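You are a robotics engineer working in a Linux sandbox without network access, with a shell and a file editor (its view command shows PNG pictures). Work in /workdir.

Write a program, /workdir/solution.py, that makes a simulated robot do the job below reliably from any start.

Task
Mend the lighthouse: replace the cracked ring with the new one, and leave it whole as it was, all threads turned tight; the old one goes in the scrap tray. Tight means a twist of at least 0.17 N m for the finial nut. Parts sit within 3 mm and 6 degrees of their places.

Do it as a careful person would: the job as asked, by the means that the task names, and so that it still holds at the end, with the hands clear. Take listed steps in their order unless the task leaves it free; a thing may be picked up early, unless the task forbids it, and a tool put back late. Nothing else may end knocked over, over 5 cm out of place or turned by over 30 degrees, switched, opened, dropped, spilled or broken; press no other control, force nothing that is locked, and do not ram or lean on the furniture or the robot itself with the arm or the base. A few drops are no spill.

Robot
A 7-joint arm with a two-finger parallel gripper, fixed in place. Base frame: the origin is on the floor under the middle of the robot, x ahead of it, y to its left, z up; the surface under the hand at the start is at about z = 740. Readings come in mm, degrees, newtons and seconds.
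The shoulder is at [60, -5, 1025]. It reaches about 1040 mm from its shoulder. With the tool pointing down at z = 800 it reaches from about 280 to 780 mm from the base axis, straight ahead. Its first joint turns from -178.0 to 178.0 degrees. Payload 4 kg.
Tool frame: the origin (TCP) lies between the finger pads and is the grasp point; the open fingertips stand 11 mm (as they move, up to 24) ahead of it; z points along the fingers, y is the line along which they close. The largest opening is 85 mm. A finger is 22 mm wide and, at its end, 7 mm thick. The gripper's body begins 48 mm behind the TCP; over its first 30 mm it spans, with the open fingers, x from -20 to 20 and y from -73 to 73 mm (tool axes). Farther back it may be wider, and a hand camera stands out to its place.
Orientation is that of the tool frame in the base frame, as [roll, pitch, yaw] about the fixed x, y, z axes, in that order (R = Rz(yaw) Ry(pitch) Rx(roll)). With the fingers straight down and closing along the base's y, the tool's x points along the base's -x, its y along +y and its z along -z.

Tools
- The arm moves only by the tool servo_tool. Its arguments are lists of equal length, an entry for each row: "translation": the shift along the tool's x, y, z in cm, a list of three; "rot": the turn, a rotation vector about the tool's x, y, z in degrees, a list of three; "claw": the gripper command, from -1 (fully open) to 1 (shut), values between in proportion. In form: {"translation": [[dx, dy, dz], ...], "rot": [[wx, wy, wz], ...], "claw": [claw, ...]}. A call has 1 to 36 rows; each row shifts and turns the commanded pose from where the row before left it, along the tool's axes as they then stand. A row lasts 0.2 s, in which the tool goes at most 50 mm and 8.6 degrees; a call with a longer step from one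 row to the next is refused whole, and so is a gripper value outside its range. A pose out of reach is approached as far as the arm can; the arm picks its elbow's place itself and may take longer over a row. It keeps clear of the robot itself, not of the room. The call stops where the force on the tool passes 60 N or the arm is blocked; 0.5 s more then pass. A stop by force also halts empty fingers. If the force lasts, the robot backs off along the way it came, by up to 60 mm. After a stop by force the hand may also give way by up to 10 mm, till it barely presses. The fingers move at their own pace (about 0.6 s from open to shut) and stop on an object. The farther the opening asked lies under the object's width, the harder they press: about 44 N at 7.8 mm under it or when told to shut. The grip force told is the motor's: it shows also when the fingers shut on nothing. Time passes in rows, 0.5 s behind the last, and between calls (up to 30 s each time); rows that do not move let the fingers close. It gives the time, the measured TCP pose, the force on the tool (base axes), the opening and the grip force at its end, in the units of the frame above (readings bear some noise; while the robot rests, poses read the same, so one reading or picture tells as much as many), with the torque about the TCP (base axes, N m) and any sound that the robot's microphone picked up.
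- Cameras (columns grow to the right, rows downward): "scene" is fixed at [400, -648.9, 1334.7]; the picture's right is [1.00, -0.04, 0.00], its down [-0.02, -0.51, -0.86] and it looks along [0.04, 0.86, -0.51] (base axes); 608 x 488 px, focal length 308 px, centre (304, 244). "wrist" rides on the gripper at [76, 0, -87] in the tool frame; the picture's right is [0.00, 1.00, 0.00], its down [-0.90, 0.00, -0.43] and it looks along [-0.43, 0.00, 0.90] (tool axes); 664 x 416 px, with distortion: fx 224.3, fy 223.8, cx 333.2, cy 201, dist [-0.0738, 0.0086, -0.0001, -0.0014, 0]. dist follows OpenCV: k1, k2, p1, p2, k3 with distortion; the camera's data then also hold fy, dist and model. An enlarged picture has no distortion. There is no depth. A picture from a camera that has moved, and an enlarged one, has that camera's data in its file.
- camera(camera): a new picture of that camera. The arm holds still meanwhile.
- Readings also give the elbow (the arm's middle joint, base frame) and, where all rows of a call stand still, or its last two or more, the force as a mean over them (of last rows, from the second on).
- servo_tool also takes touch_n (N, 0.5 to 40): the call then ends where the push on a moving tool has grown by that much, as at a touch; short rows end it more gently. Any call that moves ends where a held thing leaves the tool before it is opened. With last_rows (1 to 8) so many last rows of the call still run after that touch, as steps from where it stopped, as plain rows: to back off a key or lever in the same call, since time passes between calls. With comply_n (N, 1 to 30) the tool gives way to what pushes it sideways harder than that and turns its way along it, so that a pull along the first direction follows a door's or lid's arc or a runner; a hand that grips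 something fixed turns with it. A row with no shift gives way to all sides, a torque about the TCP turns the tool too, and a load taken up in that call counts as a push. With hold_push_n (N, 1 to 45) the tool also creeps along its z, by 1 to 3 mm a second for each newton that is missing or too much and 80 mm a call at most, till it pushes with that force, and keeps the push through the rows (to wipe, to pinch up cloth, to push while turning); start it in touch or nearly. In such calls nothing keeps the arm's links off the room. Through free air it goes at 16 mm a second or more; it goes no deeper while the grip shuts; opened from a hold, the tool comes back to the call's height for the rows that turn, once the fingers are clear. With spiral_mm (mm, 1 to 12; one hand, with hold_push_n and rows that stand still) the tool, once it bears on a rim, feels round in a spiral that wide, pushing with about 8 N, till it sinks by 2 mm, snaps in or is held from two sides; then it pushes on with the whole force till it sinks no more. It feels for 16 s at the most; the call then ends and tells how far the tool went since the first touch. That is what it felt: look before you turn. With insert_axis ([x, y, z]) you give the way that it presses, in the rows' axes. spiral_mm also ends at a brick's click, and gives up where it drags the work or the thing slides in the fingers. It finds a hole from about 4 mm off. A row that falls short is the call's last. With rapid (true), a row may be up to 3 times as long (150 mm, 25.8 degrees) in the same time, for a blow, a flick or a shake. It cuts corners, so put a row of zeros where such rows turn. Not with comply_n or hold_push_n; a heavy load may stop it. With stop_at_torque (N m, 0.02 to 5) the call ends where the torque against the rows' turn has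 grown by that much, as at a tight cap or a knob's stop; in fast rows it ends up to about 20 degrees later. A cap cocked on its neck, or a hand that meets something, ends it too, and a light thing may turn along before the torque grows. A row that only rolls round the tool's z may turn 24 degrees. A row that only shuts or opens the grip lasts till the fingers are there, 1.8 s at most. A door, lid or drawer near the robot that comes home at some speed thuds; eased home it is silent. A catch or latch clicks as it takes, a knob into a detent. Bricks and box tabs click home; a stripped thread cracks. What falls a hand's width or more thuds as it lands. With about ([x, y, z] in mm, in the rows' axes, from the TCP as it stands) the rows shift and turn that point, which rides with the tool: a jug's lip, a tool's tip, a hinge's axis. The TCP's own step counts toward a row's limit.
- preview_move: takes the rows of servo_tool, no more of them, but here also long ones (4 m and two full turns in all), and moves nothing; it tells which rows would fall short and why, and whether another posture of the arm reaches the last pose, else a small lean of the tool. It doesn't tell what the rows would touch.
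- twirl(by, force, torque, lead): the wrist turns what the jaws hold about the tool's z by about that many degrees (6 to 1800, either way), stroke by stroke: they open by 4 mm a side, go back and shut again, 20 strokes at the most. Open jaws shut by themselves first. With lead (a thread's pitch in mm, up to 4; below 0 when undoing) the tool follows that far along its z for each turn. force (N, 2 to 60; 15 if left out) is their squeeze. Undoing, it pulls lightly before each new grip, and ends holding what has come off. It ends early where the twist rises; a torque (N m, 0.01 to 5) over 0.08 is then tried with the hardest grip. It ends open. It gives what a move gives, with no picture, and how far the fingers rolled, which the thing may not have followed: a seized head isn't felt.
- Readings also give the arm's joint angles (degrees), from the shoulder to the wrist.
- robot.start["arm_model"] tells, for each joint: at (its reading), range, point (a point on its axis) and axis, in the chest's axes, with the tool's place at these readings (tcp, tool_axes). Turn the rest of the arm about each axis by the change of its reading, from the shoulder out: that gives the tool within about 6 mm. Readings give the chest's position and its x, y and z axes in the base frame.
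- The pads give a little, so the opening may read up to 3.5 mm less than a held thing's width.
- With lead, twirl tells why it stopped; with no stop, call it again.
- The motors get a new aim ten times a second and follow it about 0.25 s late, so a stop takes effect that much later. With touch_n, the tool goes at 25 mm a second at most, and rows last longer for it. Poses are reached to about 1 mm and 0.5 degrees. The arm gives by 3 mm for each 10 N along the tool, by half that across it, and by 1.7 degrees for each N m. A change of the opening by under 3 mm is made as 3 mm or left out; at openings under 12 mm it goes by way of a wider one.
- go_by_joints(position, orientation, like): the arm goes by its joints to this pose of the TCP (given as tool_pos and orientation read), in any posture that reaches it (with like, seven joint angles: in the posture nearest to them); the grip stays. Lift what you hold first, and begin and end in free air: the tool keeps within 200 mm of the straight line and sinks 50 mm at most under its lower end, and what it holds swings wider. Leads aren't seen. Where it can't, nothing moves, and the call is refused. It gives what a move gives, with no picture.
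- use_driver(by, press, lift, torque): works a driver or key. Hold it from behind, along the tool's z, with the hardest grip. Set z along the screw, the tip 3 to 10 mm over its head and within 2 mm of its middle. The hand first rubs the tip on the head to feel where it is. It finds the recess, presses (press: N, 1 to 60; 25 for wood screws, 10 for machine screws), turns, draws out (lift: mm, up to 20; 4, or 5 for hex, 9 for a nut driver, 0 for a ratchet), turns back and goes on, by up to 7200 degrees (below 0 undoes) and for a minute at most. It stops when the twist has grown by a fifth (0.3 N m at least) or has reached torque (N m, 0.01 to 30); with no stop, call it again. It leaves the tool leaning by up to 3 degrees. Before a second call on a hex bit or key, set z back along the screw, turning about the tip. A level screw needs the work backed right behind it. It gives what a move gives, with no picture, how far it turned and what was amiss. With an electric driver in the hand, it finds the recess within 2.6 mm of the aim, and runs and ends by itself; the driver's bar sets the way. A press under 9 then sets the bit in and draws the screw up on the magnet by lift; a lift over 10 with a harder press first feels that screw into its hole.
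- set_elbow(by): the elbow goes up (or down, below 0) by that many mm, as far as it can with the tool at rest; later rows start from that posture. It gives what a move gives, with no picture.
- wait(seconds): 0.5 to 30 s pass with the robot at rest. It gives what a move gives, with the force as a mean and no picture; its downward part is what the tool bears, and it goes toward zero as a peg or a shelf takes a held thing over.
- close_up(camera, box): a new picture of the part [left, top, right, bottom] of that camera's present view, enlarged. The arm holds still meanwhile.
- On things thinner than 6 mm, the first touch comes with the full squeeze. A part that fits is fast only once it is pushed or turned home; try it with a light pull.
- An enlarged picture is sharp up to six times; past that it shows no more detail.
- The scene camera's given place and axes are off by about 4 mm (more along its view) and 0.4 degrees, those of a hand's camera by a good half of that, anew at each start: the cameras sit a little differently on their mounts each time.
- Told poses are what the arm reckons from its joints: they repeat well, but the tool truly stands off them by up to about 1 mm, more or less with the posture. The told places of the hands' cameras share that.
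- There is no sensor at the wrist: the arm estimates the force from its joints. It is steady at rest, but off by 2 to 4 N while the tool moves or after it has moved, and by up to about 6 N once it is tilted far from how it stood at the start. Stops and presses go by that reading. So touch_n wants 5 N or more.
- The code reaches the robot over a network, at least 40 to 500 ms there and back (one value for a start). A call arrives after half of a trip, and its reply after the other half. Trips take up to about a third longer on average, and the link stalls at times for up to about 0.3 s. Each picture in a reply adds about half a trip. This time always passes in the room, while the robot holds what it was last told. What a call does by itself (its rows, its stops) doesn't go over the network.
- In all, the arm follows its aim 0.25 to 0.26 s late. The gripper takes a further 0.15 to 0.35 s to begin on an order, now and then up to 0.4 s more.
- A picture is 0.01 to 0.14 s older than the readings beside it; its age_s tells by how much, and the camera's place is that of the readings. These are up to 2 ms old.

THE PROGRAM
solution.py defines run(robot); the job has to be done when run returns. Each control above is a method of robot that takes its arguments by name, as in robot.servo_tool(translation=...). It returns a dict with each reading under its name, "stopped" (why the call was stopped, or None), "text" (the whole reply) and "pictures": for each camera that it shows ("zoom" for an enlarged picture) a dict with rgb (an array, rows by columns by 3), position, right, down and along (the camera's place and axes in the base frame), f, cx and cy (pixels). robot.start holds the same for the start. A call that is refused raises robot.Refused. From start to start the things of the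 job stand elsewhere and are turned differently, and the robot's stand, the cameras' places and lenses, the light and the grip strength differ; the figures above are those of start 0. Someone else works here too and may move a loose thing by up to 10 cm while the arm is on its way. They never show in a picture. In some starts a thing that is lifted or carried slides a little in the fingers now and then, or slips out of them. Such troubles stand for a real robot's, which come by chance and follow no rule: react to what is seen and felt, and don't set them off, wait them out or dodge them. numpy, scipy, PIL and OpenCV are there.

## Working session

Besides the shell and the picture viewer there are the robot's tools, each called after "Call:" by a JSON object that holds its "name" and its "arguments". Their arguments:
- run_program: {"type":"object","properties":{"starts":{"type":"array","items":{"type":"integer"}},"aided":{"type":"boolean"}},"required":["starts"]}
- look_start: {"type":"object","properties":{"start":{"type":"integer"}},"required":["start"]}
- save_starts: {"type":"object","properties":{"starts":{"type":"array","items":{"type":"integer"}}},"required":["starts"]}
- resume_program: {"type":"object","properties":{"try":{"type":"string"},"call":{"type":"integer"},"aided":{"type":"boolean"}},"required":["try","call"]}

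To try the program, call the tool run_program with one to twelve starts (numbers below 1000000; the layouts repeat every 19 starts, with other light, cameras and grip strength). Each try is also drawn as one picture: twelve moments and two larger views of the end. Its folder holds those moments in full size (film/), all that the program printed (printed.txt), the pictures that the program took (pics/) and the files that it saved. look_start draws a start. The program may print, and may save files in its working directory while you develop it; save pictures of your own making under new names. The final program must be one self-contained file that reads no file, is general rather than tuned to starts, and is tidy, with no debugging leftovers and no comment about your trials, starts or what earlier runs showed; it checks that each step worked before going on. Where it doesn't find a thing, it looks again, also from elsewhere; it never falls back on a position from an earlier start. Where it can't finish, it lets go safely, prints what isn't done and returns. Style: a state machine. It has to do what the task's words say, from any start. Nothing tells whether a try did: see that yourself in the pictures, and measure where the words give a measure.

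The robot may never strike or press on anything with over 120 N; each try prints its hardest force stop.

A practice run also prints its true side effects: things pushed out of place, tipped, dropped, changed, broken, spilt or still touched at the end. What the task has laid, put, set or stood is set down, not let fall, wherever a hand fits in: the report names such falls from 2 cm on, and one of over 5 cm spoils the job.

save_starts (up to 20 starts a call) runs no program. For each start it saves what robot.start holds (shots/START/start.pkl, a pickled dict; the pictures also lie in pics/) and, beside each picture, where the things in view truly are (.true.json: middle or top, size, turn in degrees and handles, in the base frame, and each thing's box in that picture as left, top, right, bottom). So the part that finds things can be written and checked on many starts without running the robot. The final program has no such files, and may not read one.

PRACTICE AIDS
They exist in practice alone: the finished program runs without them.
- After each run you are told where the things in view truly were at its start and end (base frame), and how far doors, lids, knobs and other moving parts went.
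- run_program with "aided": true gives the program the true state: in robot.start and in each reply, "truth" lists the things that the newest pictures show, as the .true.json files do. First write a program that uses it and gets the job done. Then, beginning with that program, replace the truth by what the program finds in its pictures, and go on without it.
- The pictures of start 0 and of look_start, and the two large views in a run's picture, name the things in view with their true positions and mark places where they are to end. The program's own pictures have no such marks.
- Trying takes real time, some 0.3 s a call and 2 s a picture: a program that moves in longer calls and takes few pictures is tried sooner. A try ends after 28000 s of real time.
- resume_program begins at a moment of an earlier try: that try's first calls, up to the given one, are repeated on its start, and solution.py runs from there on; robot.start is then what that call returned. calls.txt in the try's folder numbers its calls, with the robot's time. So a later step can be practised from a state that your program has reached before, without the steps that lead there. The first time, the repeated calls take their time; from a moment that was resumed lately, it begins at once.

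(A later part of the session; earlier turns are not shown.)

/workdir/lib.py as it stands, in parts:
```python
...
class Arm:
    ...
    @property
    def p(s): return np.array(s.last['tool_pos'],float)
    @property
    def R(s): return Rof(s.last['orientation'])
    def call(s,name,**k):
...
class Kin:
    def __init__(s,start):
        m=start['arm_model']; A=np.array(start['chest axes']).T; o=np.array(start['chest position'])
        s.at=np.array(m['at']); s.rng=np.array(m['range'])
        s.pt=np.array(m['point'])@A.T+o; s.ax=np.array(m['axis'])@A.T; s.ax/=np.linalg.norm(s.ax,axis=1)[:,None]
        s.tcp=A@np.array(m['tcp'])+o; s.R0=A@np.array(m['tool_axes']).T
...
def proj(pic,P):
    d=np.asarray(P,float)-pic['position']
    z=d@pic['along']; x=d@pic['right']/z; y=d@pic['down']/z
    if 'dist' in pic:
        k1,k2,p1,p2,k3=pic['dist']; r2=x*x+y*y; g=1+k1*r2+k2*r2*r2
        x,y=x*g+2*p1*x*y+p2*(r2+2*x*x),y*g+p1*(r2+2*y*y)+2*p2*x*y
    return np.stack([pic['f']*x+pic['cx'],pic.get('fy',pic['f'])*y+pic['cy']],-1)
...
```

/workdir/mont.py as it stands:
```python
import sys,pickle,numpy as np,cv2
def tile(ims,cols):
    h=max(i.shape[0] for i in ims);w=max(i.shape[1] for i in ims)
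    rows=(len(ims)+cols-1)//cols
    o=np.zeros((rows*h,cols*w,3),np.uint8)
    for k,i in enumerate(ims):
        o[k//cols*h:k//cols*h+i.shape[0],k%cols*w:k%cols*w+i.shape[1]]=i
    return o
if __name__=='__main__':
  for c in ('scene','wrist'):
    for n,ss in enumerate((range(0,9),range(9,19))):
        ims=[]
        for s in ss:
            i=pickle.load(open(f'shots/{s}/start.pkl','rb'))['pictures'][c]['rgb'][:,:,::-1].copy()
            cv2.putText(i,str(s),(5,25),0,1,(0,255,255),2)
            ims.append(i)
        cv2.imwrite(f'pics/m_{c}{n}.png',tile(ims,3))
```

View /workdir/pics/a.png

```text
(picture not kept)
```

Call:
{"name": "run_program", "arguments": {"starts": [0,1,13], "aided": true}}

```text
start 0: the program ran to its end; ended at 121 s after 93 calls; force stops 0; side effects: none; picture: runs/010_start0/film.png
truly, at the start (base frame, mm): tower foot middle [650.0, 266.0, 783.0], turned -90.0 degrees; wide band middle [650.0, 266.0, 809.0], turned -90.0 degrees; ring middle [510.0, 65.0, 753.0], turned -142.0 degrees; narrow band middle [650.0, 266.0, 861.0], turned -90.0 degrees; lamp gallery middle [650.0, 266.0, 889.0], turned -90.0 degrees; lantern glass middle [650.0, 266.0, 897.0], turned -90.0 degrees; lantern roof middle [650.0, 266.0, 920.0], turned -90.0 degrees; finial nut middle [650.0, 266.0, 942.0], turned -90.0 degrees; cracked ring middle [650.0, 266.0, 835.0], turned -90.0 degrees; scrap tray top [576.0, 441.0, 744.0], turned -81.0 degrees
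truly, at the end (base frame, mm): tower foot middle [650.0, 266.0, 783.0], turned -90.0 degrees; wide band middle [650.0, 266.0, 809.0], turned -90.0 degrees; ring middle [493.0, 146.0, 753.0], turned -151.0 degrees; narrow band middle [650.0, 266.0, 861.0], turned -90.0 degrees; lamp gallery middle [650.0, 266.0, 889.0], turned -90.0 degrees; lantern glass middle [650.0, 266.0, 897.0], turned -90.0 degrees; lantern roof middle [650.0, 266.0, 920.0], turned -90.0 degrees; finial nut middle [650.0, 266.0, 942.0], turned -90.0 degrees; cracked ring middle [650.0, 266.0, 835.0], turned -90.0 degrees; scrap tray top [576.0, 441.0, 744.0], turned -81.0 degrees; rock base middle [650.0, 250.0, 839.0], turned -90.0 degrees; scrap tray middle [576.0, 441.0, 751.0], turned -81.0 degrees

start 1: the program ran to its end; ended at 124 s after 92 calls; force stops 0; side effects: none; picture: runs/010_start1/film.png
truly, at the start (base frame, mm): tower foot middle [550.0, 216.0, 783.0], turned -90.0 degrees; wide band middle [550.0, 216.0, 809.0], turned -90.0 degrees; ring middle [575.0, -101.0, 753.0], turned 63.0 degrees; narrow band middle [550.0, 216.0, 861.0], turned -90.0 degrees; lamp gallery middle [550.0, 216.0, 889.0], turned -90.0 degrees; lantern glass middle [550.0, 216.0, 897.0], turned -90.0 degrees; lantern roof middle [550.0, 216.0, 920.0], turned -90.0 degrees; finial nut middle [550.0, 216.0, 942.0], turned -90.0 degrees; cracked ring middle [550.0, 216.0, 835.0], turned -90.0 degrees; scrap tray top [556.0, 395.0, 744.0], turned -68.0 degrees; rock base middle [550.0, 200.0, 839.0], turned -90.0 degrees; scrap tray middle [556.0, 395.0, 751.0], turned -68.0 degrees
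truly, at the end (base frame, mm): tower foot middle [550.0, 216.0, 783.0], turned -90.0 degrees; wide band middle [550.0, 216.0, 809.0], turned -90.0 degrees; ring middle [585.0, -96.0, 753.0], turned 61.0 degrees; narrow band middle [550.0, 216.0, 861.0], turned -90.0 degrees; lamp gallery middle [550.0, 216.0, 889.0], turned -90.0 degrees; lantern glass middle [550.0, 216.0, 897.0], turned -90.0 degrees; lantern roof middle [550.0, 216.0, 920.0], turned -90.0 degrees; finial nut middle [550.0, 216.0, 942.0], turned -90.0 degrees; cracked ring middle [550.0, 216.0, 835.0], turned -90.0 degrees; leaflet middle [849.0, 23.0, 873.0], turned -75.0 degrees; rock base middle [550.0, 200.0, 839.0], turned -90.0 degrees

start 13: the program ran to its end; ended at 132 s after 87 calls; force stops 0; side effects: none; picture: runs/010_start13/film.png
truly, at the start (base frame, mm): tower foot middle [650.0, 216.0, 783.0], turned -90.0 degrees; wide band middle [650.0, 216.0, 809.0], turned -90.0 degrees; ring middle [722.0, 23.0, 753.0], turned -87.0 degrees; narrow band middle [650.0, 216.0, 861.0], turned -90.0 degrees; lamp gallery middle [650.0, 216.0, 889.0], turned -90.0 degrees; lantern glass middle [650.0, 216.0, 897.0], turned -90.0 degrees; lantern roof middle [650.0, 216.0, 920.0], turned -90.0 degrees; finial nut middle [650.0, 216.0, 942.0], turned -90.0 degrees; cracked ring middle [650.0, 216.0, 835.0], turned -90.0 degrees; scrap tray top [658.0, 395.0, 744.0], turned -102.0 degrees
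truly, at the end (base frame, mm): tower foot middle [650.0, 216.0, 783.0], turned -90.0 degrees; wide band middle [650.0, 216.0, 809.0], turned -90.0 degrees; ring middle [727.0, 30.0, 753.0], turned -57.0 degrees; narrow band middle [650.0, 216.0, 861.0], turned -90.0 degrees; lamp gallery middle [650.0, 216.0, 889.0], turned -90.0 degrees; lantern glass middle [650.0, 216.0, 897.0], turned -90.0 degrees; lantern roof middle [650.0, 216.0, 920.0], turned -90.0 degrees; finial nut middle [650.0, 216.0, 942.0], turned -90.0 degrees; cracked ring middle [650.0, 216.0, 835.0], turned -90.0 degrees; scrap tray top [658.0, 395.0, 744.0], turned -102.0 degrees; rock base middle [650.0, 200.0, 839.0], turned -90.0 degrees; leaflet middle [979.0, 87.0, 873.0], turned -83.0 degrees
```

```bash
cd /workdir; for s in 0 1 13; do echo == $s; grep -E "^(grip|leg|put|lost)|in hand" runs/010_start$s/log.txt | sed -E 's/\[-?1[78][0-9.]+, [^]]*\]//; s/F \[.*\] w/w/' | cut -c1-110 | paste -sd' ' | sed 's/grip/\ngrip/g; s/None//g; s/  */ /g' ; done; ls
```

```text
== 0

grip |t 51.7 [505.6, 61.8, 765.0] w 49.2 43.3 leg0 |t 52.5 [506.3, 62.0, 795.1] w 49.2 43.7 in hand [ 0.3 -0.2 -0.1] 1 leg1 |t 54.5 [505.9, 61.0, 995.5] w 49.2 44.3 in hand [ 0.7 0.8 -0.5] 0 leg2 |t 55.8 [555.9, -47.5, 993.4] w 49.2 43.9 in hand [0.7 0.3 0.6] 1 leg3 |t 57.5 [505.4, 62.5, 996.3] w 49.2 43.8 in hand [ 0.2 0.3 -0.3] 0 leg4 |t 60.2 [507.2, 62.7, 780.4] w 49.2 43.8 in hand [ 0.4 0.1 -0.4] 0 put |t 62.4 [505.8, 61.5, 765.0] w 49.2 43.8 stopped in row 7: the force on the tool changed by as much as wa 
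grip |t 79.8 [486.8, 141.8, 765.4] w 48.5 44.3 leg0 |t 80.7 [486.5, 141.4, 794.6] w 48.5 43.3 in hand [ 0.3 0.4 -0.2] 0 leg1 |t 83.0 [488.1, 143.0, 995.9] w 48.5 44.0 in hand [ 0.7 -0.2 -0.5] 0 leg2 |t 84.4 [536.3, 31.3, 995.2] w 48.5 44.0 in hand [ 0.5 0.5 -0.8] 0 leg3 |t 85.8 [487.6, 143.2, 995.5] w 48.5 43.8 in hand [ 0.2 0.6 -0.1] 0 leg4 |t 88.1 [488.2, 140.7, 778.8] w 48.5 43.7 in hand [ 0.6 0.1 -0.4] 0 put |t 90.2 [487.3, 141.9, 765.8] w 48.5 43.4 stopped in row 7: the force on the tool changed by as much as w 
grip |t 105.3 [489.7, 142.8, 765.2] w 49.2 44.3 leg0 |t 106.2 [490.0, 141.5, 795.4] w 49.2 43.7 in hand [-0.3 0.3 -0.2] 0 leg1 |t 108.2 [489.1, 141.8, 995.8] w 49.2 43.1 in hand [-0.4 1. 0.4] 0 leg2 |t 109.6 [539.0, 33.3, 994.0] w 49.2 43.2 in hand [0.7 0.5 0.2] 0 leg3 |t 111.6 [490.9, 141.4, 995.8] w 49.2 43.9 in hand [-0.2 0.4 0.4] 0 leg4 |t 114.3 [489.7, 143.3, 780.8] w 49.2 43.3 in hand [0. 0.5 0.4] 0 put |t 116.6 [490.0, 142.8, 765.3] w 49.2 43.3 stopped in row 7: the force on the tool changed by as much as 
== 1

grip |t 58.0 [570.0, -102.4, 764.4] w 49.3 40.0 leg0 |t 59.0 [570.3, -103.0, 795.6] w 49.3 39.5 in hand [-1.3 0.6 -0.2] 0 leg1 |t 61.4 [570.6, -102.9, 996.0] w 49.3 39.9 in hand [-0.6 -0.5 -0.6] 0 leg2 |t 62.9 [617.8, -212.6, 994.2] w 49.3 39.4 in hand [-0.8 0.2 0.2] 0 leg3 |t 65.0 [570.8, -102.3, 995.0] w 49.3 39.7 in hand [-0.8 -0.1 -0.6] 0 leg4 |t 67.8 [570.9, -103.2, 781.6] w 49.3 39.5 in hand [-0.9 -0.2 -0.2] 1 put |t 70.4 [570.5, -102.5, 764.8] w 49.3 39.9 stopped in row 8: the force on the tool changed by as much as 
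grip |t 85.3 [570.1, -102.6, 765.2] w 49.3 39.7 leg0 |t 86.3 [570.0, -103.1, 795.0] w 49.3 39.9 in hand [ 0.1 -0.5 0.2] 1 leg1 |t 88.0 [570.0, -103.1, 905.8] w 0.0 19.1 stopped in row 4: the held thing left the tool; the commanded in hand [ 10.1 4.5 -140.6] 0 
grip |t 106.0 [581.0, -98.8, 764.7] w 49.3 40.3 leg0 |t 107.0 [580.2, -98.4, 796.0] w 49.3 40.0 in hand [-0.2 -0.4 -0.3] 0 leg1 |t 110.3 [580.2, -98.8, 994.8] w 49.3 39.3 in hand [-0.2 0. -0.1] 0 leg2 |t 112.4 [628.3, -208.0, 996.0] w 49.3 39.9 in hand [-0.3 0.2 0.7] 0 leg3 |t 114.8 [581.1, -100.5, 994.5] w 49.3 39.6 in hand [-0.1 -0.3 0.2] 0 leg4 |t 117.7 [579.9, -97.9, 780.8] w 49.3 39.0 in hand [ 0.1 0.1 -0.1] 0 put |t 120.1 [580.1, -97.7, 764.8] w 49.3 39.5 stopped in row 7: the force on the tool changed by as much as 
== 13

grip |t 57.6 [717.9, 20.4, 765.3] w 48.8 44.1 leg0 |t 59.1 [717.5, 20.7, 795.4] w 48.8 44.4 in hand [ 0.4 -0.3 -0.1] 0 leg1 |t 61.3 [717.3, 20.4, 995.1] w 48.8 43.6 in hand [0.6 0. 0.2] 0 leg2 |t 63.3 [758.2, -93.1, 994.7] w 48.8 43.6 in hand [ 0.7 -0.5 0.6] 0 leg3 |t 65.3 [717.9, 20.3, 995.8] w 48.8 43.4 in hand [ 1. 1.1 -0.5] 0 leg4 |t 67.8 [718.3, 20.8, 780.3] w 48.8 43.6 in hand [-0.4 0.6 0. ] 0 put |t 70.5 [717.7, 20.3, 765.4] w 48.8 43.8 stopped in row 7: the force on the tool changed by as much as wa 
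grip |t 89.0 [717.9, 21.4, 765.1] w 48.8 44.0 leg0 |t 90.5 [717.1, 21.4, 795.4] w 48.8 43.5 in hand [0.8 0. 0.7] 0 leg1 |t 92.9 [717.9, 19.9, 995.1] w 48.8 43.4 in hand [1. 0.5 0. ] 0 leg2 |t 94.7 [759.7, -90.2, 994.3] w 48.8 43.8 in hand [ 0.2 -0.4 0.8] 0 leg3 |t 97.2 [718.0, 20.0, 994.8] w 48.8 43.7 in hand [0.9 0.4 0.3] 0 leg4 |t 100.5 [718.0, 20.5, 781.3] w 48.8 43.4 in hand [-0.1 0.9 -0.2] 0 put |t 103.6 [718.3, 21.3, 765.1] w 48.8 43.7 stopped in row 8: the force on the tool changed by as much as w 
grip |t 122.5 [717.8, 23.4, 765.4] w 48.8 44.3 leg0 |t 124.1 [717.5, 22.8, 795.5] w 37.2 0.0 in hand [ 5.3 3.6 -30.1] 0
dump.py
e1.py
e2.py
e3.py
e4.py
e5.py
e6.py
e7.py
lib.py
mk.sh
mont.py
pics
runs
shots
solution.py
start0
t.py
```

```bash
cd /workdir; python3 - <<'E'
from lib import *
from mont import tile
def ortho(f,c,z0,z1,hw=34,s=12):
    pic,r=pickle.load(open(f,'rb'))
    d=np.array([*c,0])-pic['position']; d[2]=0; d/=np.linalg.norm(d); e=np.array([d[1],-d[0],0])
    u,z=np.meshgrid(np.arange(-hw*s,hw*s)/s,z1-np.arange((z1-z0)*s)/s)
    P=np.array([*c,0])+u[...,None]*e+z[...,None]*[0,0,1]
    uv=(proj(pic,P)-.5).astype('f4')
    im=cv2.remap(pic['rgb'][:,:,::-1].copy(),uv[...,0],uv[...,1],cv2.INTER_CUBIC)
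    im=(255*(im/255.)**.7).astype('u1')
    for zz in range(z0,z1,5):
        for uu in range(-30,31,5): cv2.circle(im,((uu+hw)*s,(z1-zz)*s),1,(255,255,255),-1)
        cv2.putText(im,str(zz),(0,(z1-zz)*s+4),0,.45,(0,255,255))
    return im
cv2.imwrite('pics/a.png',tile([ortho('runs/003_start0/s1.pkl',(650,266),865,960,s=9),ortho('runs/003_start0/s2.pkl',(650,266),865,960,s=9)],2))
E
```

```text
(no output)
```

View /workdir/pics/a.png

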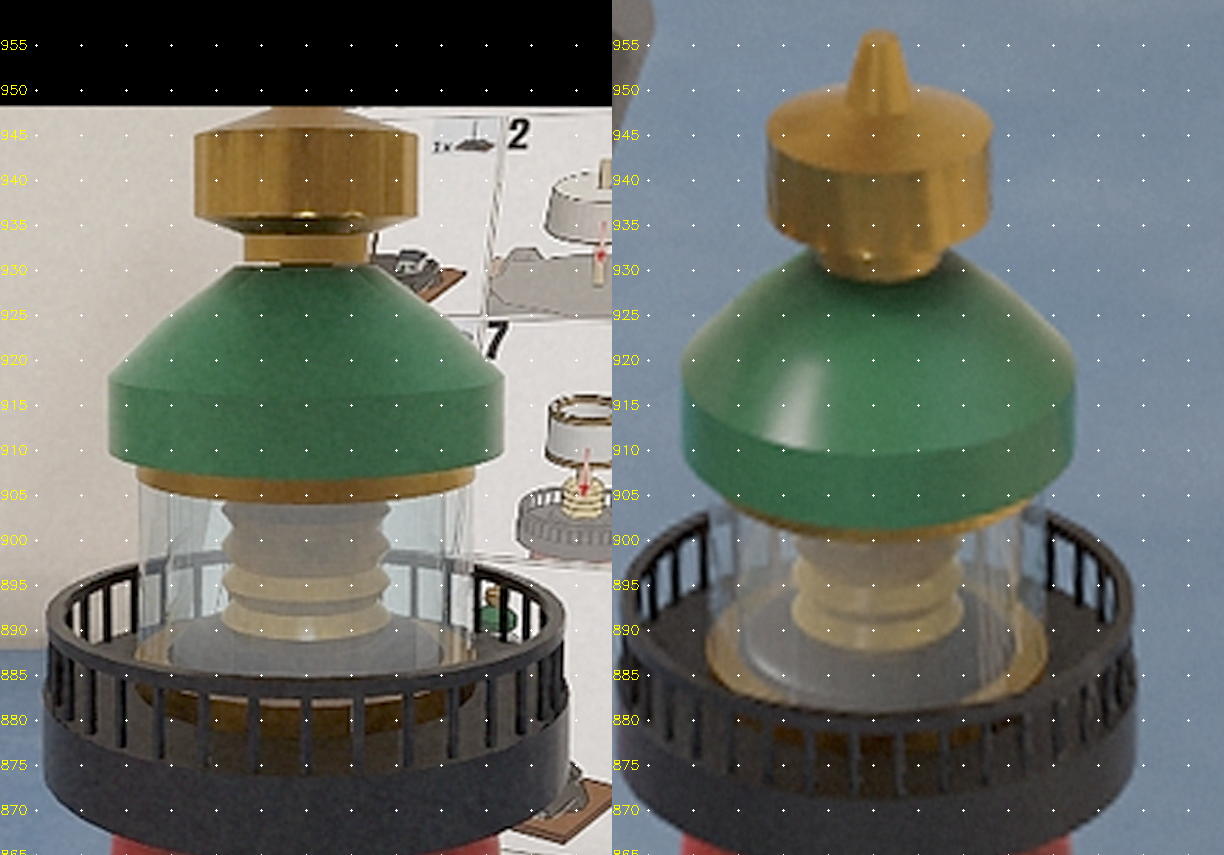

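```bash
mkdir -p /workdir/src; cd /workdir; cat > src/a_geometry.py <<'E'
"""Mend the lighthouse: take the stack off its rod, swap the cracked ring, build it up again.

Lengths are mm and angles degrees, in the robot's base frame unless a name says otherwise.
Every part is a body of revolution, so it is found by fitting its rims to picture edges.
"""
from dataclasses import dataclass

import cv2
import numpy as np
from scipy import ndimage
from scipy.optimize import least_squares
from scipy.spatial.transform import Rotation

# ------------------------------------------------------------------------------ geometry

UP = np.array([0.0, 0.0, 1.0])
CAMERA_IN_TOOL = np.array([76.0, 0.0, -87.0])


def unit(v):
    return v / (np.linalg.norm(v, axis=-1, keepdims=True) + 1e-12)


def turn(rotvec_deg):
    return cv2.Rodrigues(np.radians(np.asarray(rotvec_deg, float)))[0]


def turn_between(a, b):
    """The shortest rotation that takes direction a to direction b."""
    across = np.cross(a, b)
    if np.linalg.norm(across) < 1e-9:
        across = square_to(a)[0]
    return turn(unit(across) * angle_between(a, b))


def angle_between(a, b):
    return float(np.degrees(np.arccos(np.clip(unit(a) @ unit(b), -1, 1))))


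def square_to(axis):
    """Two unit vectors at right angles to the axis and to each other."""
    helper = np.array([1.0, 0, 0]) if abs(axis[0]) < 0.8 else np.array([0, 1.0, 0])
    u = unit(helper - axis * (helper @ axis))
    return u, np.cross(axis, u)


def level(degrees):
    """The level unit vector with this bearing."""
    a = np.radians(degrees)
    return np.stack([np.cos(a), np.sin(a), np.zeros_like(a)], -1)


def bearing(v):
    return float(np.degrees(np.arctan2(v[1], v[0])))


def at_height(p, z):
    return np.array([p[0], p[1], z], float)


def level_distance(a, b):
    return np.linalg.norm((np.asarray(a) - b)[..., :2], axis=-1)


def grid(centre, half, step):
    """A level square of points round the centre, as rows by columns by 3."""
    s = np.arange(-round(half / step), round(half / step) + 1) * step
    x, y = np.meshgrid(s, s, indexing="ij")
    return centre + np.stack([x, y, np.zeros_like(x)], -1)


def hand_axes(heading, tilt=0.0):
    """Tool axes: fingers down, camera toward the heading, fingers leaning that way by tilt."""
    return turn(UP * heading) @ np.diag([1.0, -1.0, -1.0]) @ turn([0, tilt, 0])


def fingertip(width):
    """How far the fingertips stand ahead of the TCP at this opening."""
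    return np.sqrt(57.15 ** 2 - (width / 2 - 5.3) ** 2) - 32.4


def finger_boxes(width):
    """The gripper as boxes (low corner, high corner) in the tool frame."""
    tip, half = fingertip(width), width / 2
    boxes = [([-20, -42, -100], [20, 42, -48])]
    for low, high in (([-11, half, tip - 38], [11, half + 7.5, tip]),
                      ([-9, half, tip - 42], [9, half + 14, tip - 5]),
                      ([-20, half - 1, tip - 54], [20, half + 14, tip - 35]),
                      ([-20, 8, -85], [20, half + 31, tip - 46])):
        boxes.append((low, high))
        boxes.append(([low[0], -high[1], low[2]], [high[0], -low[1], high[2]]))
    return np.array(boxes, float)


@dataclass
class Pose:
    """Where a round part is: the middle of its underside, and the way its top points."""
    foot: np.ndarray
    axis: np.ndarray

    def point(self, height):
        return self.foot + height * self.axis

    def moved(self, rotation, shift):
        return Pose(rotation @ self.foot + shift, rotation @ self.axis)

    @property
    def lean(self):
        return angle_between(self.axis, UP)


def upright(foot):
    return Pose(np.array(foot, float), UP)

E
cat > src/b_vision.py <<'E'

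# -------------------------------------------------------------------------------- vision

def tint(rgb, name):
    """How much each colour looks like the named material, from 0 to 1."""
    r, g, b = np.moveaxis(np.log(np.asarray(rgb) + 6.0), -1, 0)

    def above(value, low, high):
        return np.clip((value - low) / (high - low), 0, 1)

    if name == "red":
        return above(r - g, 0.5, 0.8) * above(b - g, -0.55, -0.35)
    if name == "green":
        return above(g - r, 0.15, 0.4) * above(g - b, 0.0, 0.15)
    if name == "blue":
        return above(b - r, 0.02, 0.14) * above(b - g, -0.02, 0.05)
    if name == "brass":
        return above(g - b, 0.3, 0.6) * above(g - r, -0.75, -0.55) * above(r - g, -0.1, 0.0)
    if name == "wood":
        return above(r - g, 0.12, 0.25) * above(g - b, 0.1, 0.22) * above(g - r, -0.9, -0.7)
    if name == "white":
        return above(g, 4.2, 4.7) * above(r - b, -0.3, -0.15) * above(b - r, -0.6, -0.4)
    if name == "dark":
        return above(-g, -4.7, -4.2) * above(r - b, -0.35, -0.2) * above(g - r, -0.4, -0.25)
    raise ValueError(name)


class View:
    """A picture with its camera; for the wrist camera also with the hand that is in it."""

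    def __init__(self, picture, reading=None):
        self.rgb = cv2.GaussianBlur(np.asarray(picture["rgb"], np.float32), (0, 0), 0.8)
        self.tone = np.log(self.rgb + 20.0)
        self.focal = np.array([picture["f"], picture.get("fy", picture["f"])])
        self.centre = np.array([picture["cx"], picture["cy"]]) - 0.5
        self.dist = picture.get("dist")
        self.told_eye = np.array(picture["position"], float)
        self.told_axes = np.column_stack([picture[k] for k in ("right", "down", "along")])
        self.eye, self.axes = self.told_eye, self.told_axes
        self.hand = None
        if reading is not None:
            axes = Rotation.from_euler("xyz", reading["orientation"], degrees=True).as_matrix()
            self.hand = np.array(reading["tool_pos"], float), axes, finger_boxes(reading["width"])

    def correct(self, mount):
        """Allow for the camera's true seat: a shift and a turn in its own axes."""
        self.eye = self.told_eye + self.told_axes @ mount[:3]
        self.axes = self.told_axes @ turn(mount[3:])
        return self

    def project(self, points):
        c = (points - self.eye) @ self.axes
        depth = np.maximum(c[..., 2], 1e-3)
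        x, y = c[..., 0] / depth, c[..., 1] / depth
        if self.dist is not None:
            k1, k2, p1, p2 = self.dist[:4]
            r2 = np.minimum(x * x + y * y, 9.0)
            g = 1 + k1 * r2 + k2 * r2 * r2
            x, y = (x * g + 2 * p1 * x * y + p2 * (r2 + 2 * x * x),
                    y * g + p1 * (r2 + 2 * y * y) + 2 * p2 * x * y)
        return np.stack([x, y], -1) * self.focal + self.centre

    def pixels_per_mm(self, point):
        return self.focal[0] / max((point - self.eye) @ self.axes[:, 2], 20.0)

    def sees(self, points, margin=1.0):
        """Which points lie in the picture and are not behind the gripper."""
        uv = self.project(points)
        size = np.array(self.rgb.shape[1::-1])
        seen = np.all((uv > 2) & (uv < size - 3), -1)
        if self.hand is not None:
            tcp, axes, boxes = self.hand
            eye = (self.eye - tcp) @ axes
            slope = 1 / ((points - self.eye) @ axes + 1e-9)
            for low, high in boxes:
                a, b = (low - margin - eye) * slope, (high + margin - eye) * slope
                enter, leave = np.minimum(a, b).max(-1), np.maximum(a, b).min(-1)
                seen &= ~((enter < leave) & (enter < 1) & (leave > 0))
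        return seen

    @staticmethod
    def _sample(image, uv):
        flat = uv.reshape(-1, 2).astype(np.float32)
        padded = np.resize(flat, (-(-len(flat) // 1024), 1024, 2))
        found = cv2.remap(image, padded, None, cv2.INTER_LINEAR, borderMode=cv2.BORDER_REPLICATE)
        return found.reshape(-1, 3)[:len(flat)].reshape(*uv.shape[:-1], 3)

    def colour(self, points):
        return self._sample(self.rgb, self.project(points))

    def contrast(self, uv, normal, gap=1.0):
        """The change of colour across each pixel place, along its normal."""
        step = self._sample(self.tone, uv + gap * normal) - self._sample(self.tone, uv - gap * normal)
        return np.linalg.norm(step, axis=-1)

    def normals(self, points, tangents):
        along = unit(self.project(points + 0.2 * tangents) - self.project(points))
        return np.stack([along[..., 1], -along[..., 0]], -1)


@dataclass
class Shape:
    """A body of revolution, in (radius, height) pairs."""
    profile: list       # the outside, from the bottom up
    rims: list          # the circles that show as edges
    patches: list       # (radius, height, material) circles of known colour
    bore: float = 0.0   # radius of the hole through it
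    solid: list = None  # what blocks the view, where that is less than the profile

    @property
    def height(self):
        return self.profile[-1][1]

    @property
    def radius(self):
        return max(r for r, _ in self.profile)

    def hides(self, pose, points, eye):
        """Which of these points on the body are behind the body itself."""
        radii, heights = np.array(self.solid or self.profile, float).T
        steps = np.geomspace(0.8, 70, 16)[:, None, None]
        ray = points - pose.foot + steps * unit(eye - points)
        h = ray @ pose.axis
        r = np.linalg.norm(ray - h[..., None] * pose.axis, axis=-1)
        inside = (h > heights[0] + 0.03) & (h < heights[-1] - 0.03) & (r > self.bore + 0.03)
        return np.any(inside & (r < np.interp(h, heights, radii) - 0.03), 0)

    def edges(self, pose, view, count=72):
        """The rims and side lines that the view should show, as points and their tangents."""
        u, v = square_to(pose.axis)
        points, tangents = [], []
        for r, h in self.rims:
            a = np.linspace(0, 2 * np.pi, count if r > 8 else count // 2, endpoint=False)[:, None]
            points.append(pose.point(h) + r * (np.cos(a) * u + np.sin(a) * v))
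            tangents.append(np.cos(a) * v - np.sin(a) * u)
        to_eye = view.eye - pose.foot
        eye_h = to_eye @ pose.axis
        out = to_eye - eye_h * pose.axis
        outline = self.solid or self.profile
        for (r0, h0), (r1, h1) in zip(outline, outline[1:]):
            if h1 - h0 < 5:
                continue
            cos = (r0 + (r1 - r0) * (eye_h - h0) / (h1 - h0)) / (np.linalg.norm(out) + 1e-9)
            if abs(cos) > 0.85:
                continue
            t = np.linspace(0.15, 0.85, max(2, int((h1 - h0) * count / 170)))[:, None]
            for sin in np.sqrt(1 - cos * cos) * np.array([1, -1]):
                side = cos * unit(out) + sin * np.cross(pose.axis, unit(out))
                low, high = pose.point(h0) + r0 * side, pose.point(h1) + r1 * side
                points.append(low + t * (high - low))
                tangents.append(np.tile(unit(high - low), (len(t), 1)))
        points, tangents = np.vstack(points), np.vstack(tangents)
        shown = ~self.hides(pose, points, view.eye)
        return points[shown], tangents[shown]

    def colour_points(self, pose, view, count=12):
        """For each patch, its material and the points of it that face the view."""
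        u, v = square_to(pose.axis)
        a = np.linspace(0, 2 * np.pi, count, endpoint=False)[:, None]
        for r, h, material in self.patches:
            points = pose.point(h) + r * (np.cos(a) * u + np.sin(a) * v)
            yield material, points[~self.hides(pose, points, view.eye)]

    def colour_match(self, pose, view):
        found = [tint(view.colour(points), material)[view.sees(points)]
                 for material, points in self.colour_points(pose, view) if len(points)]
        found = np.concatenate(found) if found else []
        return float(np.mean(found)) if len(found) > 2 else 0.0


def score_shifts(shape, pose, view, shifts, step):
    """How well the shape matches the view at each shift from the pose, from 0 to 1."""
    gap = max(1.0, 0.6 * step * view.pixels_per_mm(pose.foot))
    points, tangents = shape.edges(pose, view, 32)
    normals = view.normals(points, tangents)
    moved = points + shifts[:, None]
    seen = view.sees(moved)
    across = view.contrast(view.project(moved), normals, gap)
    along = view.contrast(view.project(moved), normals[:, ::-1] * [1, -1], gap)
    strength = np.maximum(across - along, 0)
    edge = (seen * strength / (strength + 0.08)).sum(1) / np.maximum(seen.sum(1), 0.6 * len(points))
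    colours = [tint(view.colour(points + shifts[:, None]), material)
               for material, points in shape.colour_points(pose, view, 8) if len(points)]
    return edge * (0.25 + 0.75 * np.hstack(colours).mean(1))


def best_shift(shape, pose, view, half, step):
    """The pose, slid level by up to half, that matches the view best."""
    shifts = grid(np.zeros(3), half, step).reshape(-1, 3)
    return Pose(pose.foot + shifts[score_shifts(shape, pose, view, shifts, step).argmax()], pose.axis)


@dataclass
class Matches:
    """Edge points of a model, and where a view shows an edge next to each."""
    points: np.ndarray
    normals: np.ndarray
    found: np.ndarray
    weights: np.ndarray
    scale: float

    def misses(self, view, points):
        return np.sum((view.project(points) - self.found) * self.normals, -1) / self.scale


def match_edges(shape, pose, view, reach):
    """Look up to reach to both sides of each model edge point for the picture's edge."""
    points, tangents = shape.edges(pose, view)
    seen = view.sees(points, 0.6)
    points, tangents = points[seen], tangents[seen]
    scale = view.pixels_per_mm(pose.point(shape.height / 2))
    if len(points) == 0:
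        return Matches(points, np.zeros((0, 2)), np.zeros((0, 2)), np.zeros(0), scale)
    uv, normals = view.project(points), view.normals(points, tangents)
    span = max(2.5, reach * scale)
    offsets = np.arange(-np.ceil(2 * span) - 1, np.ceil(2 * span) + 2) / 2
    places = uv[:, None] + offsets[:, None] * normals[:, None]
    sideways = (normals[:, ::-1] * [1, -1])[:, None]
    strength = np.mean([view.contrast(places + s * sideways, normals[:, None]) for s in (-1, 0, 1)], 0)
    before, here, after = strength[:, :-2], strength[:, 1:-1], strength[:, 2:]
    merit = np.sqrt(here) * (here >= before) * (here >= after) * np.exp(-(offsets[1:-1] / span) ** 2)
    rows, best = np.arange(len(points)), merit.argmax(1)
    before, here, after = before[rows, best], here[rows, best], after[rows, best]
    offset = offsets[1:-1][best] + 0.25 * np.clip((after - before) / (2 * here - before - after + 1e-6), -1, 1)
    weights = np.clip((here - 0.03) / 0.09, 0, 1) * (merit[rows, best] > 0)
    return Matches(points, normals, uv + offset[:, None] * normals, weights, scale)


def fit_edges(shape, views, state, place, spread, reaches):
    """Adjust state so that the shape's edges lie on those of the views.

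    place(state) gives the shape's pose; spread is how far each number may be off.
    Returns the state and the share of the model's edge that the views bear out.
    """
    first, spread = state.copy(), np.asarray(spread, float)
    for reach in reaches:
        pose = place(state)
        matches = [match_edges(shape, pose, view, reach) for view in views]
        weights = np.concatenate([m.weights for m in matches])
        noise = np.concatenate([np.full(len(m.points), max(reach / 4, 0.5 / m.scale)) for m in matches])
        if weights.sum() < 8:
            return state, 0.0

        def misses(trial):
            new = place(trial)
            rotation = turn_between(pose.axis, new.axis)
            return np.concatenate([m.misses(view, (m.points - pose.foot) @ rotation.T + new.foot)
                                   for m, view in zip(matches, views)])

        base = misses(state)
        slopes = np.column_stack([(misses(state + d) - base) / 0.01 for d in 0.01 * np.eye(len(state))])
        change = np.zeros(len(state))
        for _ in range(8):
            miss = base + slopes @ change
            w = weights / (1 + (miss / noise) ** 2) ** 2 / (4 * noise ** 2)
            normal = slopes.T @ (w[:, None] * slopes) + np.diag(spread ** -2)
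            change = np.linalg.solve(normal, (first - state) / spread ** 2 - slopes.T @ (w * base))
        state = state + change
        close = np.abs(misses(state)) < 2 * noise
    return state, float(np.mean(close * (weights > 0.2)))


def fit_pose(shape, pose, views, shift=(5, 5, 5), lean=5.0, reach=2.5):
    """Refine a pose that may be off by about shift and lean; gives the pose and its support."""
    middle = pose.point(shape.height / 2)
    u, v = square_to(pose.axis)

    def place(state):
        axis = turn(state[3] * u + state[4] * v) @ pose.axis
        return Pose(middle + state[:3] - axis * shape.height / 2, axis)

    reaches = np.geomspace(reach, 0.5, 5).tolist() + [0.5]
    state, support = fit_edges(shape, views, np.zeros(5), place, [*shift, lean, lean], reaches)
    return place(state), support

E
cat > src/c_kit.py <<'E'

# ------------------------------------------------------------------------------- the kit

BORE = 3.4
NUT = Shape([(7, 0), (7, 3.5), (12.5, 5.5), (12.5, 14.5), (3.5, 17.5), (2, 24)],
            [(12.5, 5.5), (12.5, 14.5), (2, 24)], [(9, 15.7, "brass"), (12.5, 10, "brass")])
ROOF = Shape([(22, 0), (22, 8), (6, 20)], [(22, 0), (22, 8), (BORE, 20)],
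             [(18, 11, "green"), (12, 15.5, "green"), (22, 4, "green"), (14, 0, "green")], BORE)
CROWN = Shape([(22, 0), (22, 8), (7, 19.5), (7, 23.5), (12.5, 25.5), (12.5, 34.5), (3.5, 37.5), (2, 44)],
              [(22, 0), (22, 8), (12.5, 25.5), (12.5, 34.5), (2, 44)],
              [(19, 10.3, "green"), (22, 4, "green"), (9, 35.7, "brass")])
E
cat > dev.py <<'E'
import glob,pickle,json,sys,os,time
for _f in sorted(glob.glob('/workdir/src/[a-y]_*.py')): exec(compile(open(_f).read(),_f,'exec'))
from mont import tile
np.set_printoptions(suppress=True,precision=2,linewidth=160)
def load(f,mount=None):
    pic,r=pickle.load(open(f,'rb')); v=View(pic,r); v.raw=pic['rgb']; v.reading=r
    return v.correct(mount) if mount is not None else v
def draw(view,shape=None,pose=None,im=None,col=(0,255,255),text=None):
    im=np.clip(view.rgb,0,255).astype('u1')[:,:,::-1].copy() if im is None else im
    if shape is not None:
        p,t=shape.edges(pose,view); p=p[view.sees(p,0.6)]
        for u in view.project(p): cv2.circle(im,tuple(np.round(u*16).astype(int)),16,col,-1,cv2.LINE_AA,4)
    if text: cv2.putText(im,text,(5,20),0,.6,(0,255,255),2)
    return im
E
cat > v1.py <<'E'
from dev import *
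def calibrate(views,guess,CROWN):
    def place(s):
        for v in views: v.correct(s[3:])
        return upright(s[:3])
    poses=[best_shift(CROWN,upright(guess),v.correct(np.zeros(6)),8,1.0) for v in views]
    def res(s):
        place(s); out=[]
        for v,p in zip(views,poses):
            seen=v.project(s[:3]+25*UP); v.correct(np.zeros(6)); out.append(seen-v.project(p.point(25)))
            out[-1]=out[-1]/v.pixels_per_mm(p.foot)/0.5
        return np.r_[np.concatenate(out),(s-s0)/spread]
    s0=np.r_[guess,np.zeros(6)]; spread=np.array([20,20,10,3,3,3,.3,.3,.3])
    s=least_squares(res,s0).x
    s,sup=fit_edges(CROWN,views,s,place,spread,[2,1.5,1,1,.8,.8])
    place(s); return s,sup
if __name__=='__main__':
  M={}
  for n in [0, 1, 3, 4, 5, 7, 8, 9, 11, 13, 15, 17]:
    d=f'runs/009_start{n}/'; T=pickle.load(open(d+'truth.pkl','rb')); c=np.array([*T['tower foot']['centre'][:2],910.])
    views=[load(d+f'c{i}.pkl') for i in range(6)]
    t=time.time(); s,sup=calibrate(views,c+[2,-2,1],CROWN); M[n]=s
    E=[]
    for v in views:
        p,su=fit_pose(CROWN,upright(s[:3]),[v],(3,3,3),0.01,1.5); E.append((p.foot-c).round(1).tolist())
    print(n,s[:3]-c,s[3:],round(sup,2),round(time.time()-t,1)); print('      ',E)
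    if n==4: cv2.imwrite('pics/a.png',tile([draw(v,CROWN,upright(s[:3]))[:,120:540] for v in views[:4]],4))
  pickle.dump(M,open('mounts.pkl','wb'))
E
python3 v1.py
```

```text
0 [-0.18 -0.44  0.18] [-0.89 -0.75 -0.54 -0.07  0.17 -0.08] 0.89 0.4
       [[-0.1, -0.5, 0.6], [-0.2, -0.4, 0.5], [0.7, 0.2, 0.5], [-0.3, -0.5, -0.2], [-0.1, -0.5, -0.0], [-0.3, -0.5, 0.1]]
1 [-0.14  0.23 -0.13] [-0.12  0.06  0.31  0.19  0.01 -0.12] 0.98 0.4
       [[-0.2, 0.2, 0.6], [-0.1, 0.2, 0.2], [-0.2, -0.0, 0.1], [-0.4, 0.2, -0.8], [0.1, 0.1, -0.6], [-0.0, 0.3, 0.4]]
3 [ 0.09 -0.03 -0.36] [ 0.32 -0.47 -0.9  -0.09  0.1  -0.01] 0.97 0.4
       [[0.3, 0.0, 0.9], [-0.0, -0.1, 0.4], [0.2, 0.1, -0.7], [-0.1, -0.0, -0.8], [0.2, -0.1, -0.9], [0.0, -0.1, -0.2]]
4 [ 0.16 -0.08  0.25] [-1.72  1.52 -3.43  0.19 -0.03 -0.38] 0.98 0.4
       [[0.1, -0.1, 0.7], [0.2, -0.0, 0.5], [0.2, 0.0, 0.1], [-0.0, -0.4, -0.6], [0.2, -0.2, -0.4], [0.2, -0.0, 0.4]]
5 [ 0.84  1.17 -0.14] [-3.94 -0.07  1.82  0.07  0.16 -0.54] 0.99 0.4
       [[0.8, 1.2, 0.6], [0.9, 1.2, 0.5], [0.9, 1.4, -0.5], [0.7, 1.0, -0.4], [1.0, 1.1, -0.8], [1.0, 1.2, 0.1]]
7 [ 0.1  -0.26  0.39] [ 1.26  0.67  1.79  0.02  0.04 -0.21] 0.97 0.4
       [[0.2, -0.2, 1.3], [0.0, -0.3, 1.3], [0.1, -0.1, 0.2], [-0.3, -0.3, -0.8], [0.3, -0.5, -0.6], [0.1, -0.4, 0.3]]
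8 [-0.49 -0.45  0.29] [ 0.58 -1.99 -1.62 -0.22 -0.28  0.48] 0.99 0.4
       [[-0.6, -0.5, 1.1], [-0.5, -0.4, 1.3], [-0.5, -0.4, 0.2], [-0.6, -0.2, -0.4], [-0.6, -0.6, 0.1], [-0.5, -0.4, 0.1]]
9 [-0.11  0.64 -0.99] [-3.11 -3.03  1.19  0.05  0.08  0.24] 0.97 0.4
       [[-0.1, 0.7, 0.3], [-0.1, 0.6, -0.4], [-0.1, 0.7, -1.0], [-0.5, 0.5, -1.9], [0.0, 0.5, -1.5], [0.1, 0.6, -0.5]]
11 [ 0.29 -0.67  0.64] [-0.02 -0.91  3.31 -0.14  0.28 -0.42] 0.96 0.4
       [[0.3, -0.6, 1.5], [0.3, -0.6, 1.5], [0.6, -0.2, -0.2], [-0.1, -1.0, -0.4], [0.5, -0.9, -0.6], [0.2, -0.7, 0.8]]
13 [0.34 0.32 0.94] [ 0.5  -3.28 -3.47 -0.15  0.31 -0.31] 0.98 0.4
       [[0.4, 0.5, 2.0], [0.3, 0.3, 1.8], [0.3, 0.4, 0.9], [0.0, 0.2, -0.0], [0.6, 0.1, 0.1], [0.5, 0.3, 1.6]]
15 [ 0.34  0.   -0.04] [-0.34  0.72  4.17  0.12  0.07 -0.07] 0.97 0.4
       [[0.3, 0.1, 1.1], [0.3, -0.0, 0.6], [0.4, 0.3, -0.5], [0.2, -0.1, -0.6], [0.2, -0.1, -0.2], [0.5, -0.0, 0.2]]
17 [ 0.29 -0.09  0.13] [-0.46  1.02 -1.74 -0.21  0.2   0.19] 0.98 0.4
       [[0.4, -0.2, 0.8], [0.3, -0.0, 0.5], [0.3, -0.1, -0.0], [0.1, -0.1, -0.3], [0.6, -0.2, -0.3], [0.1, -0.1, -0.1]]
```

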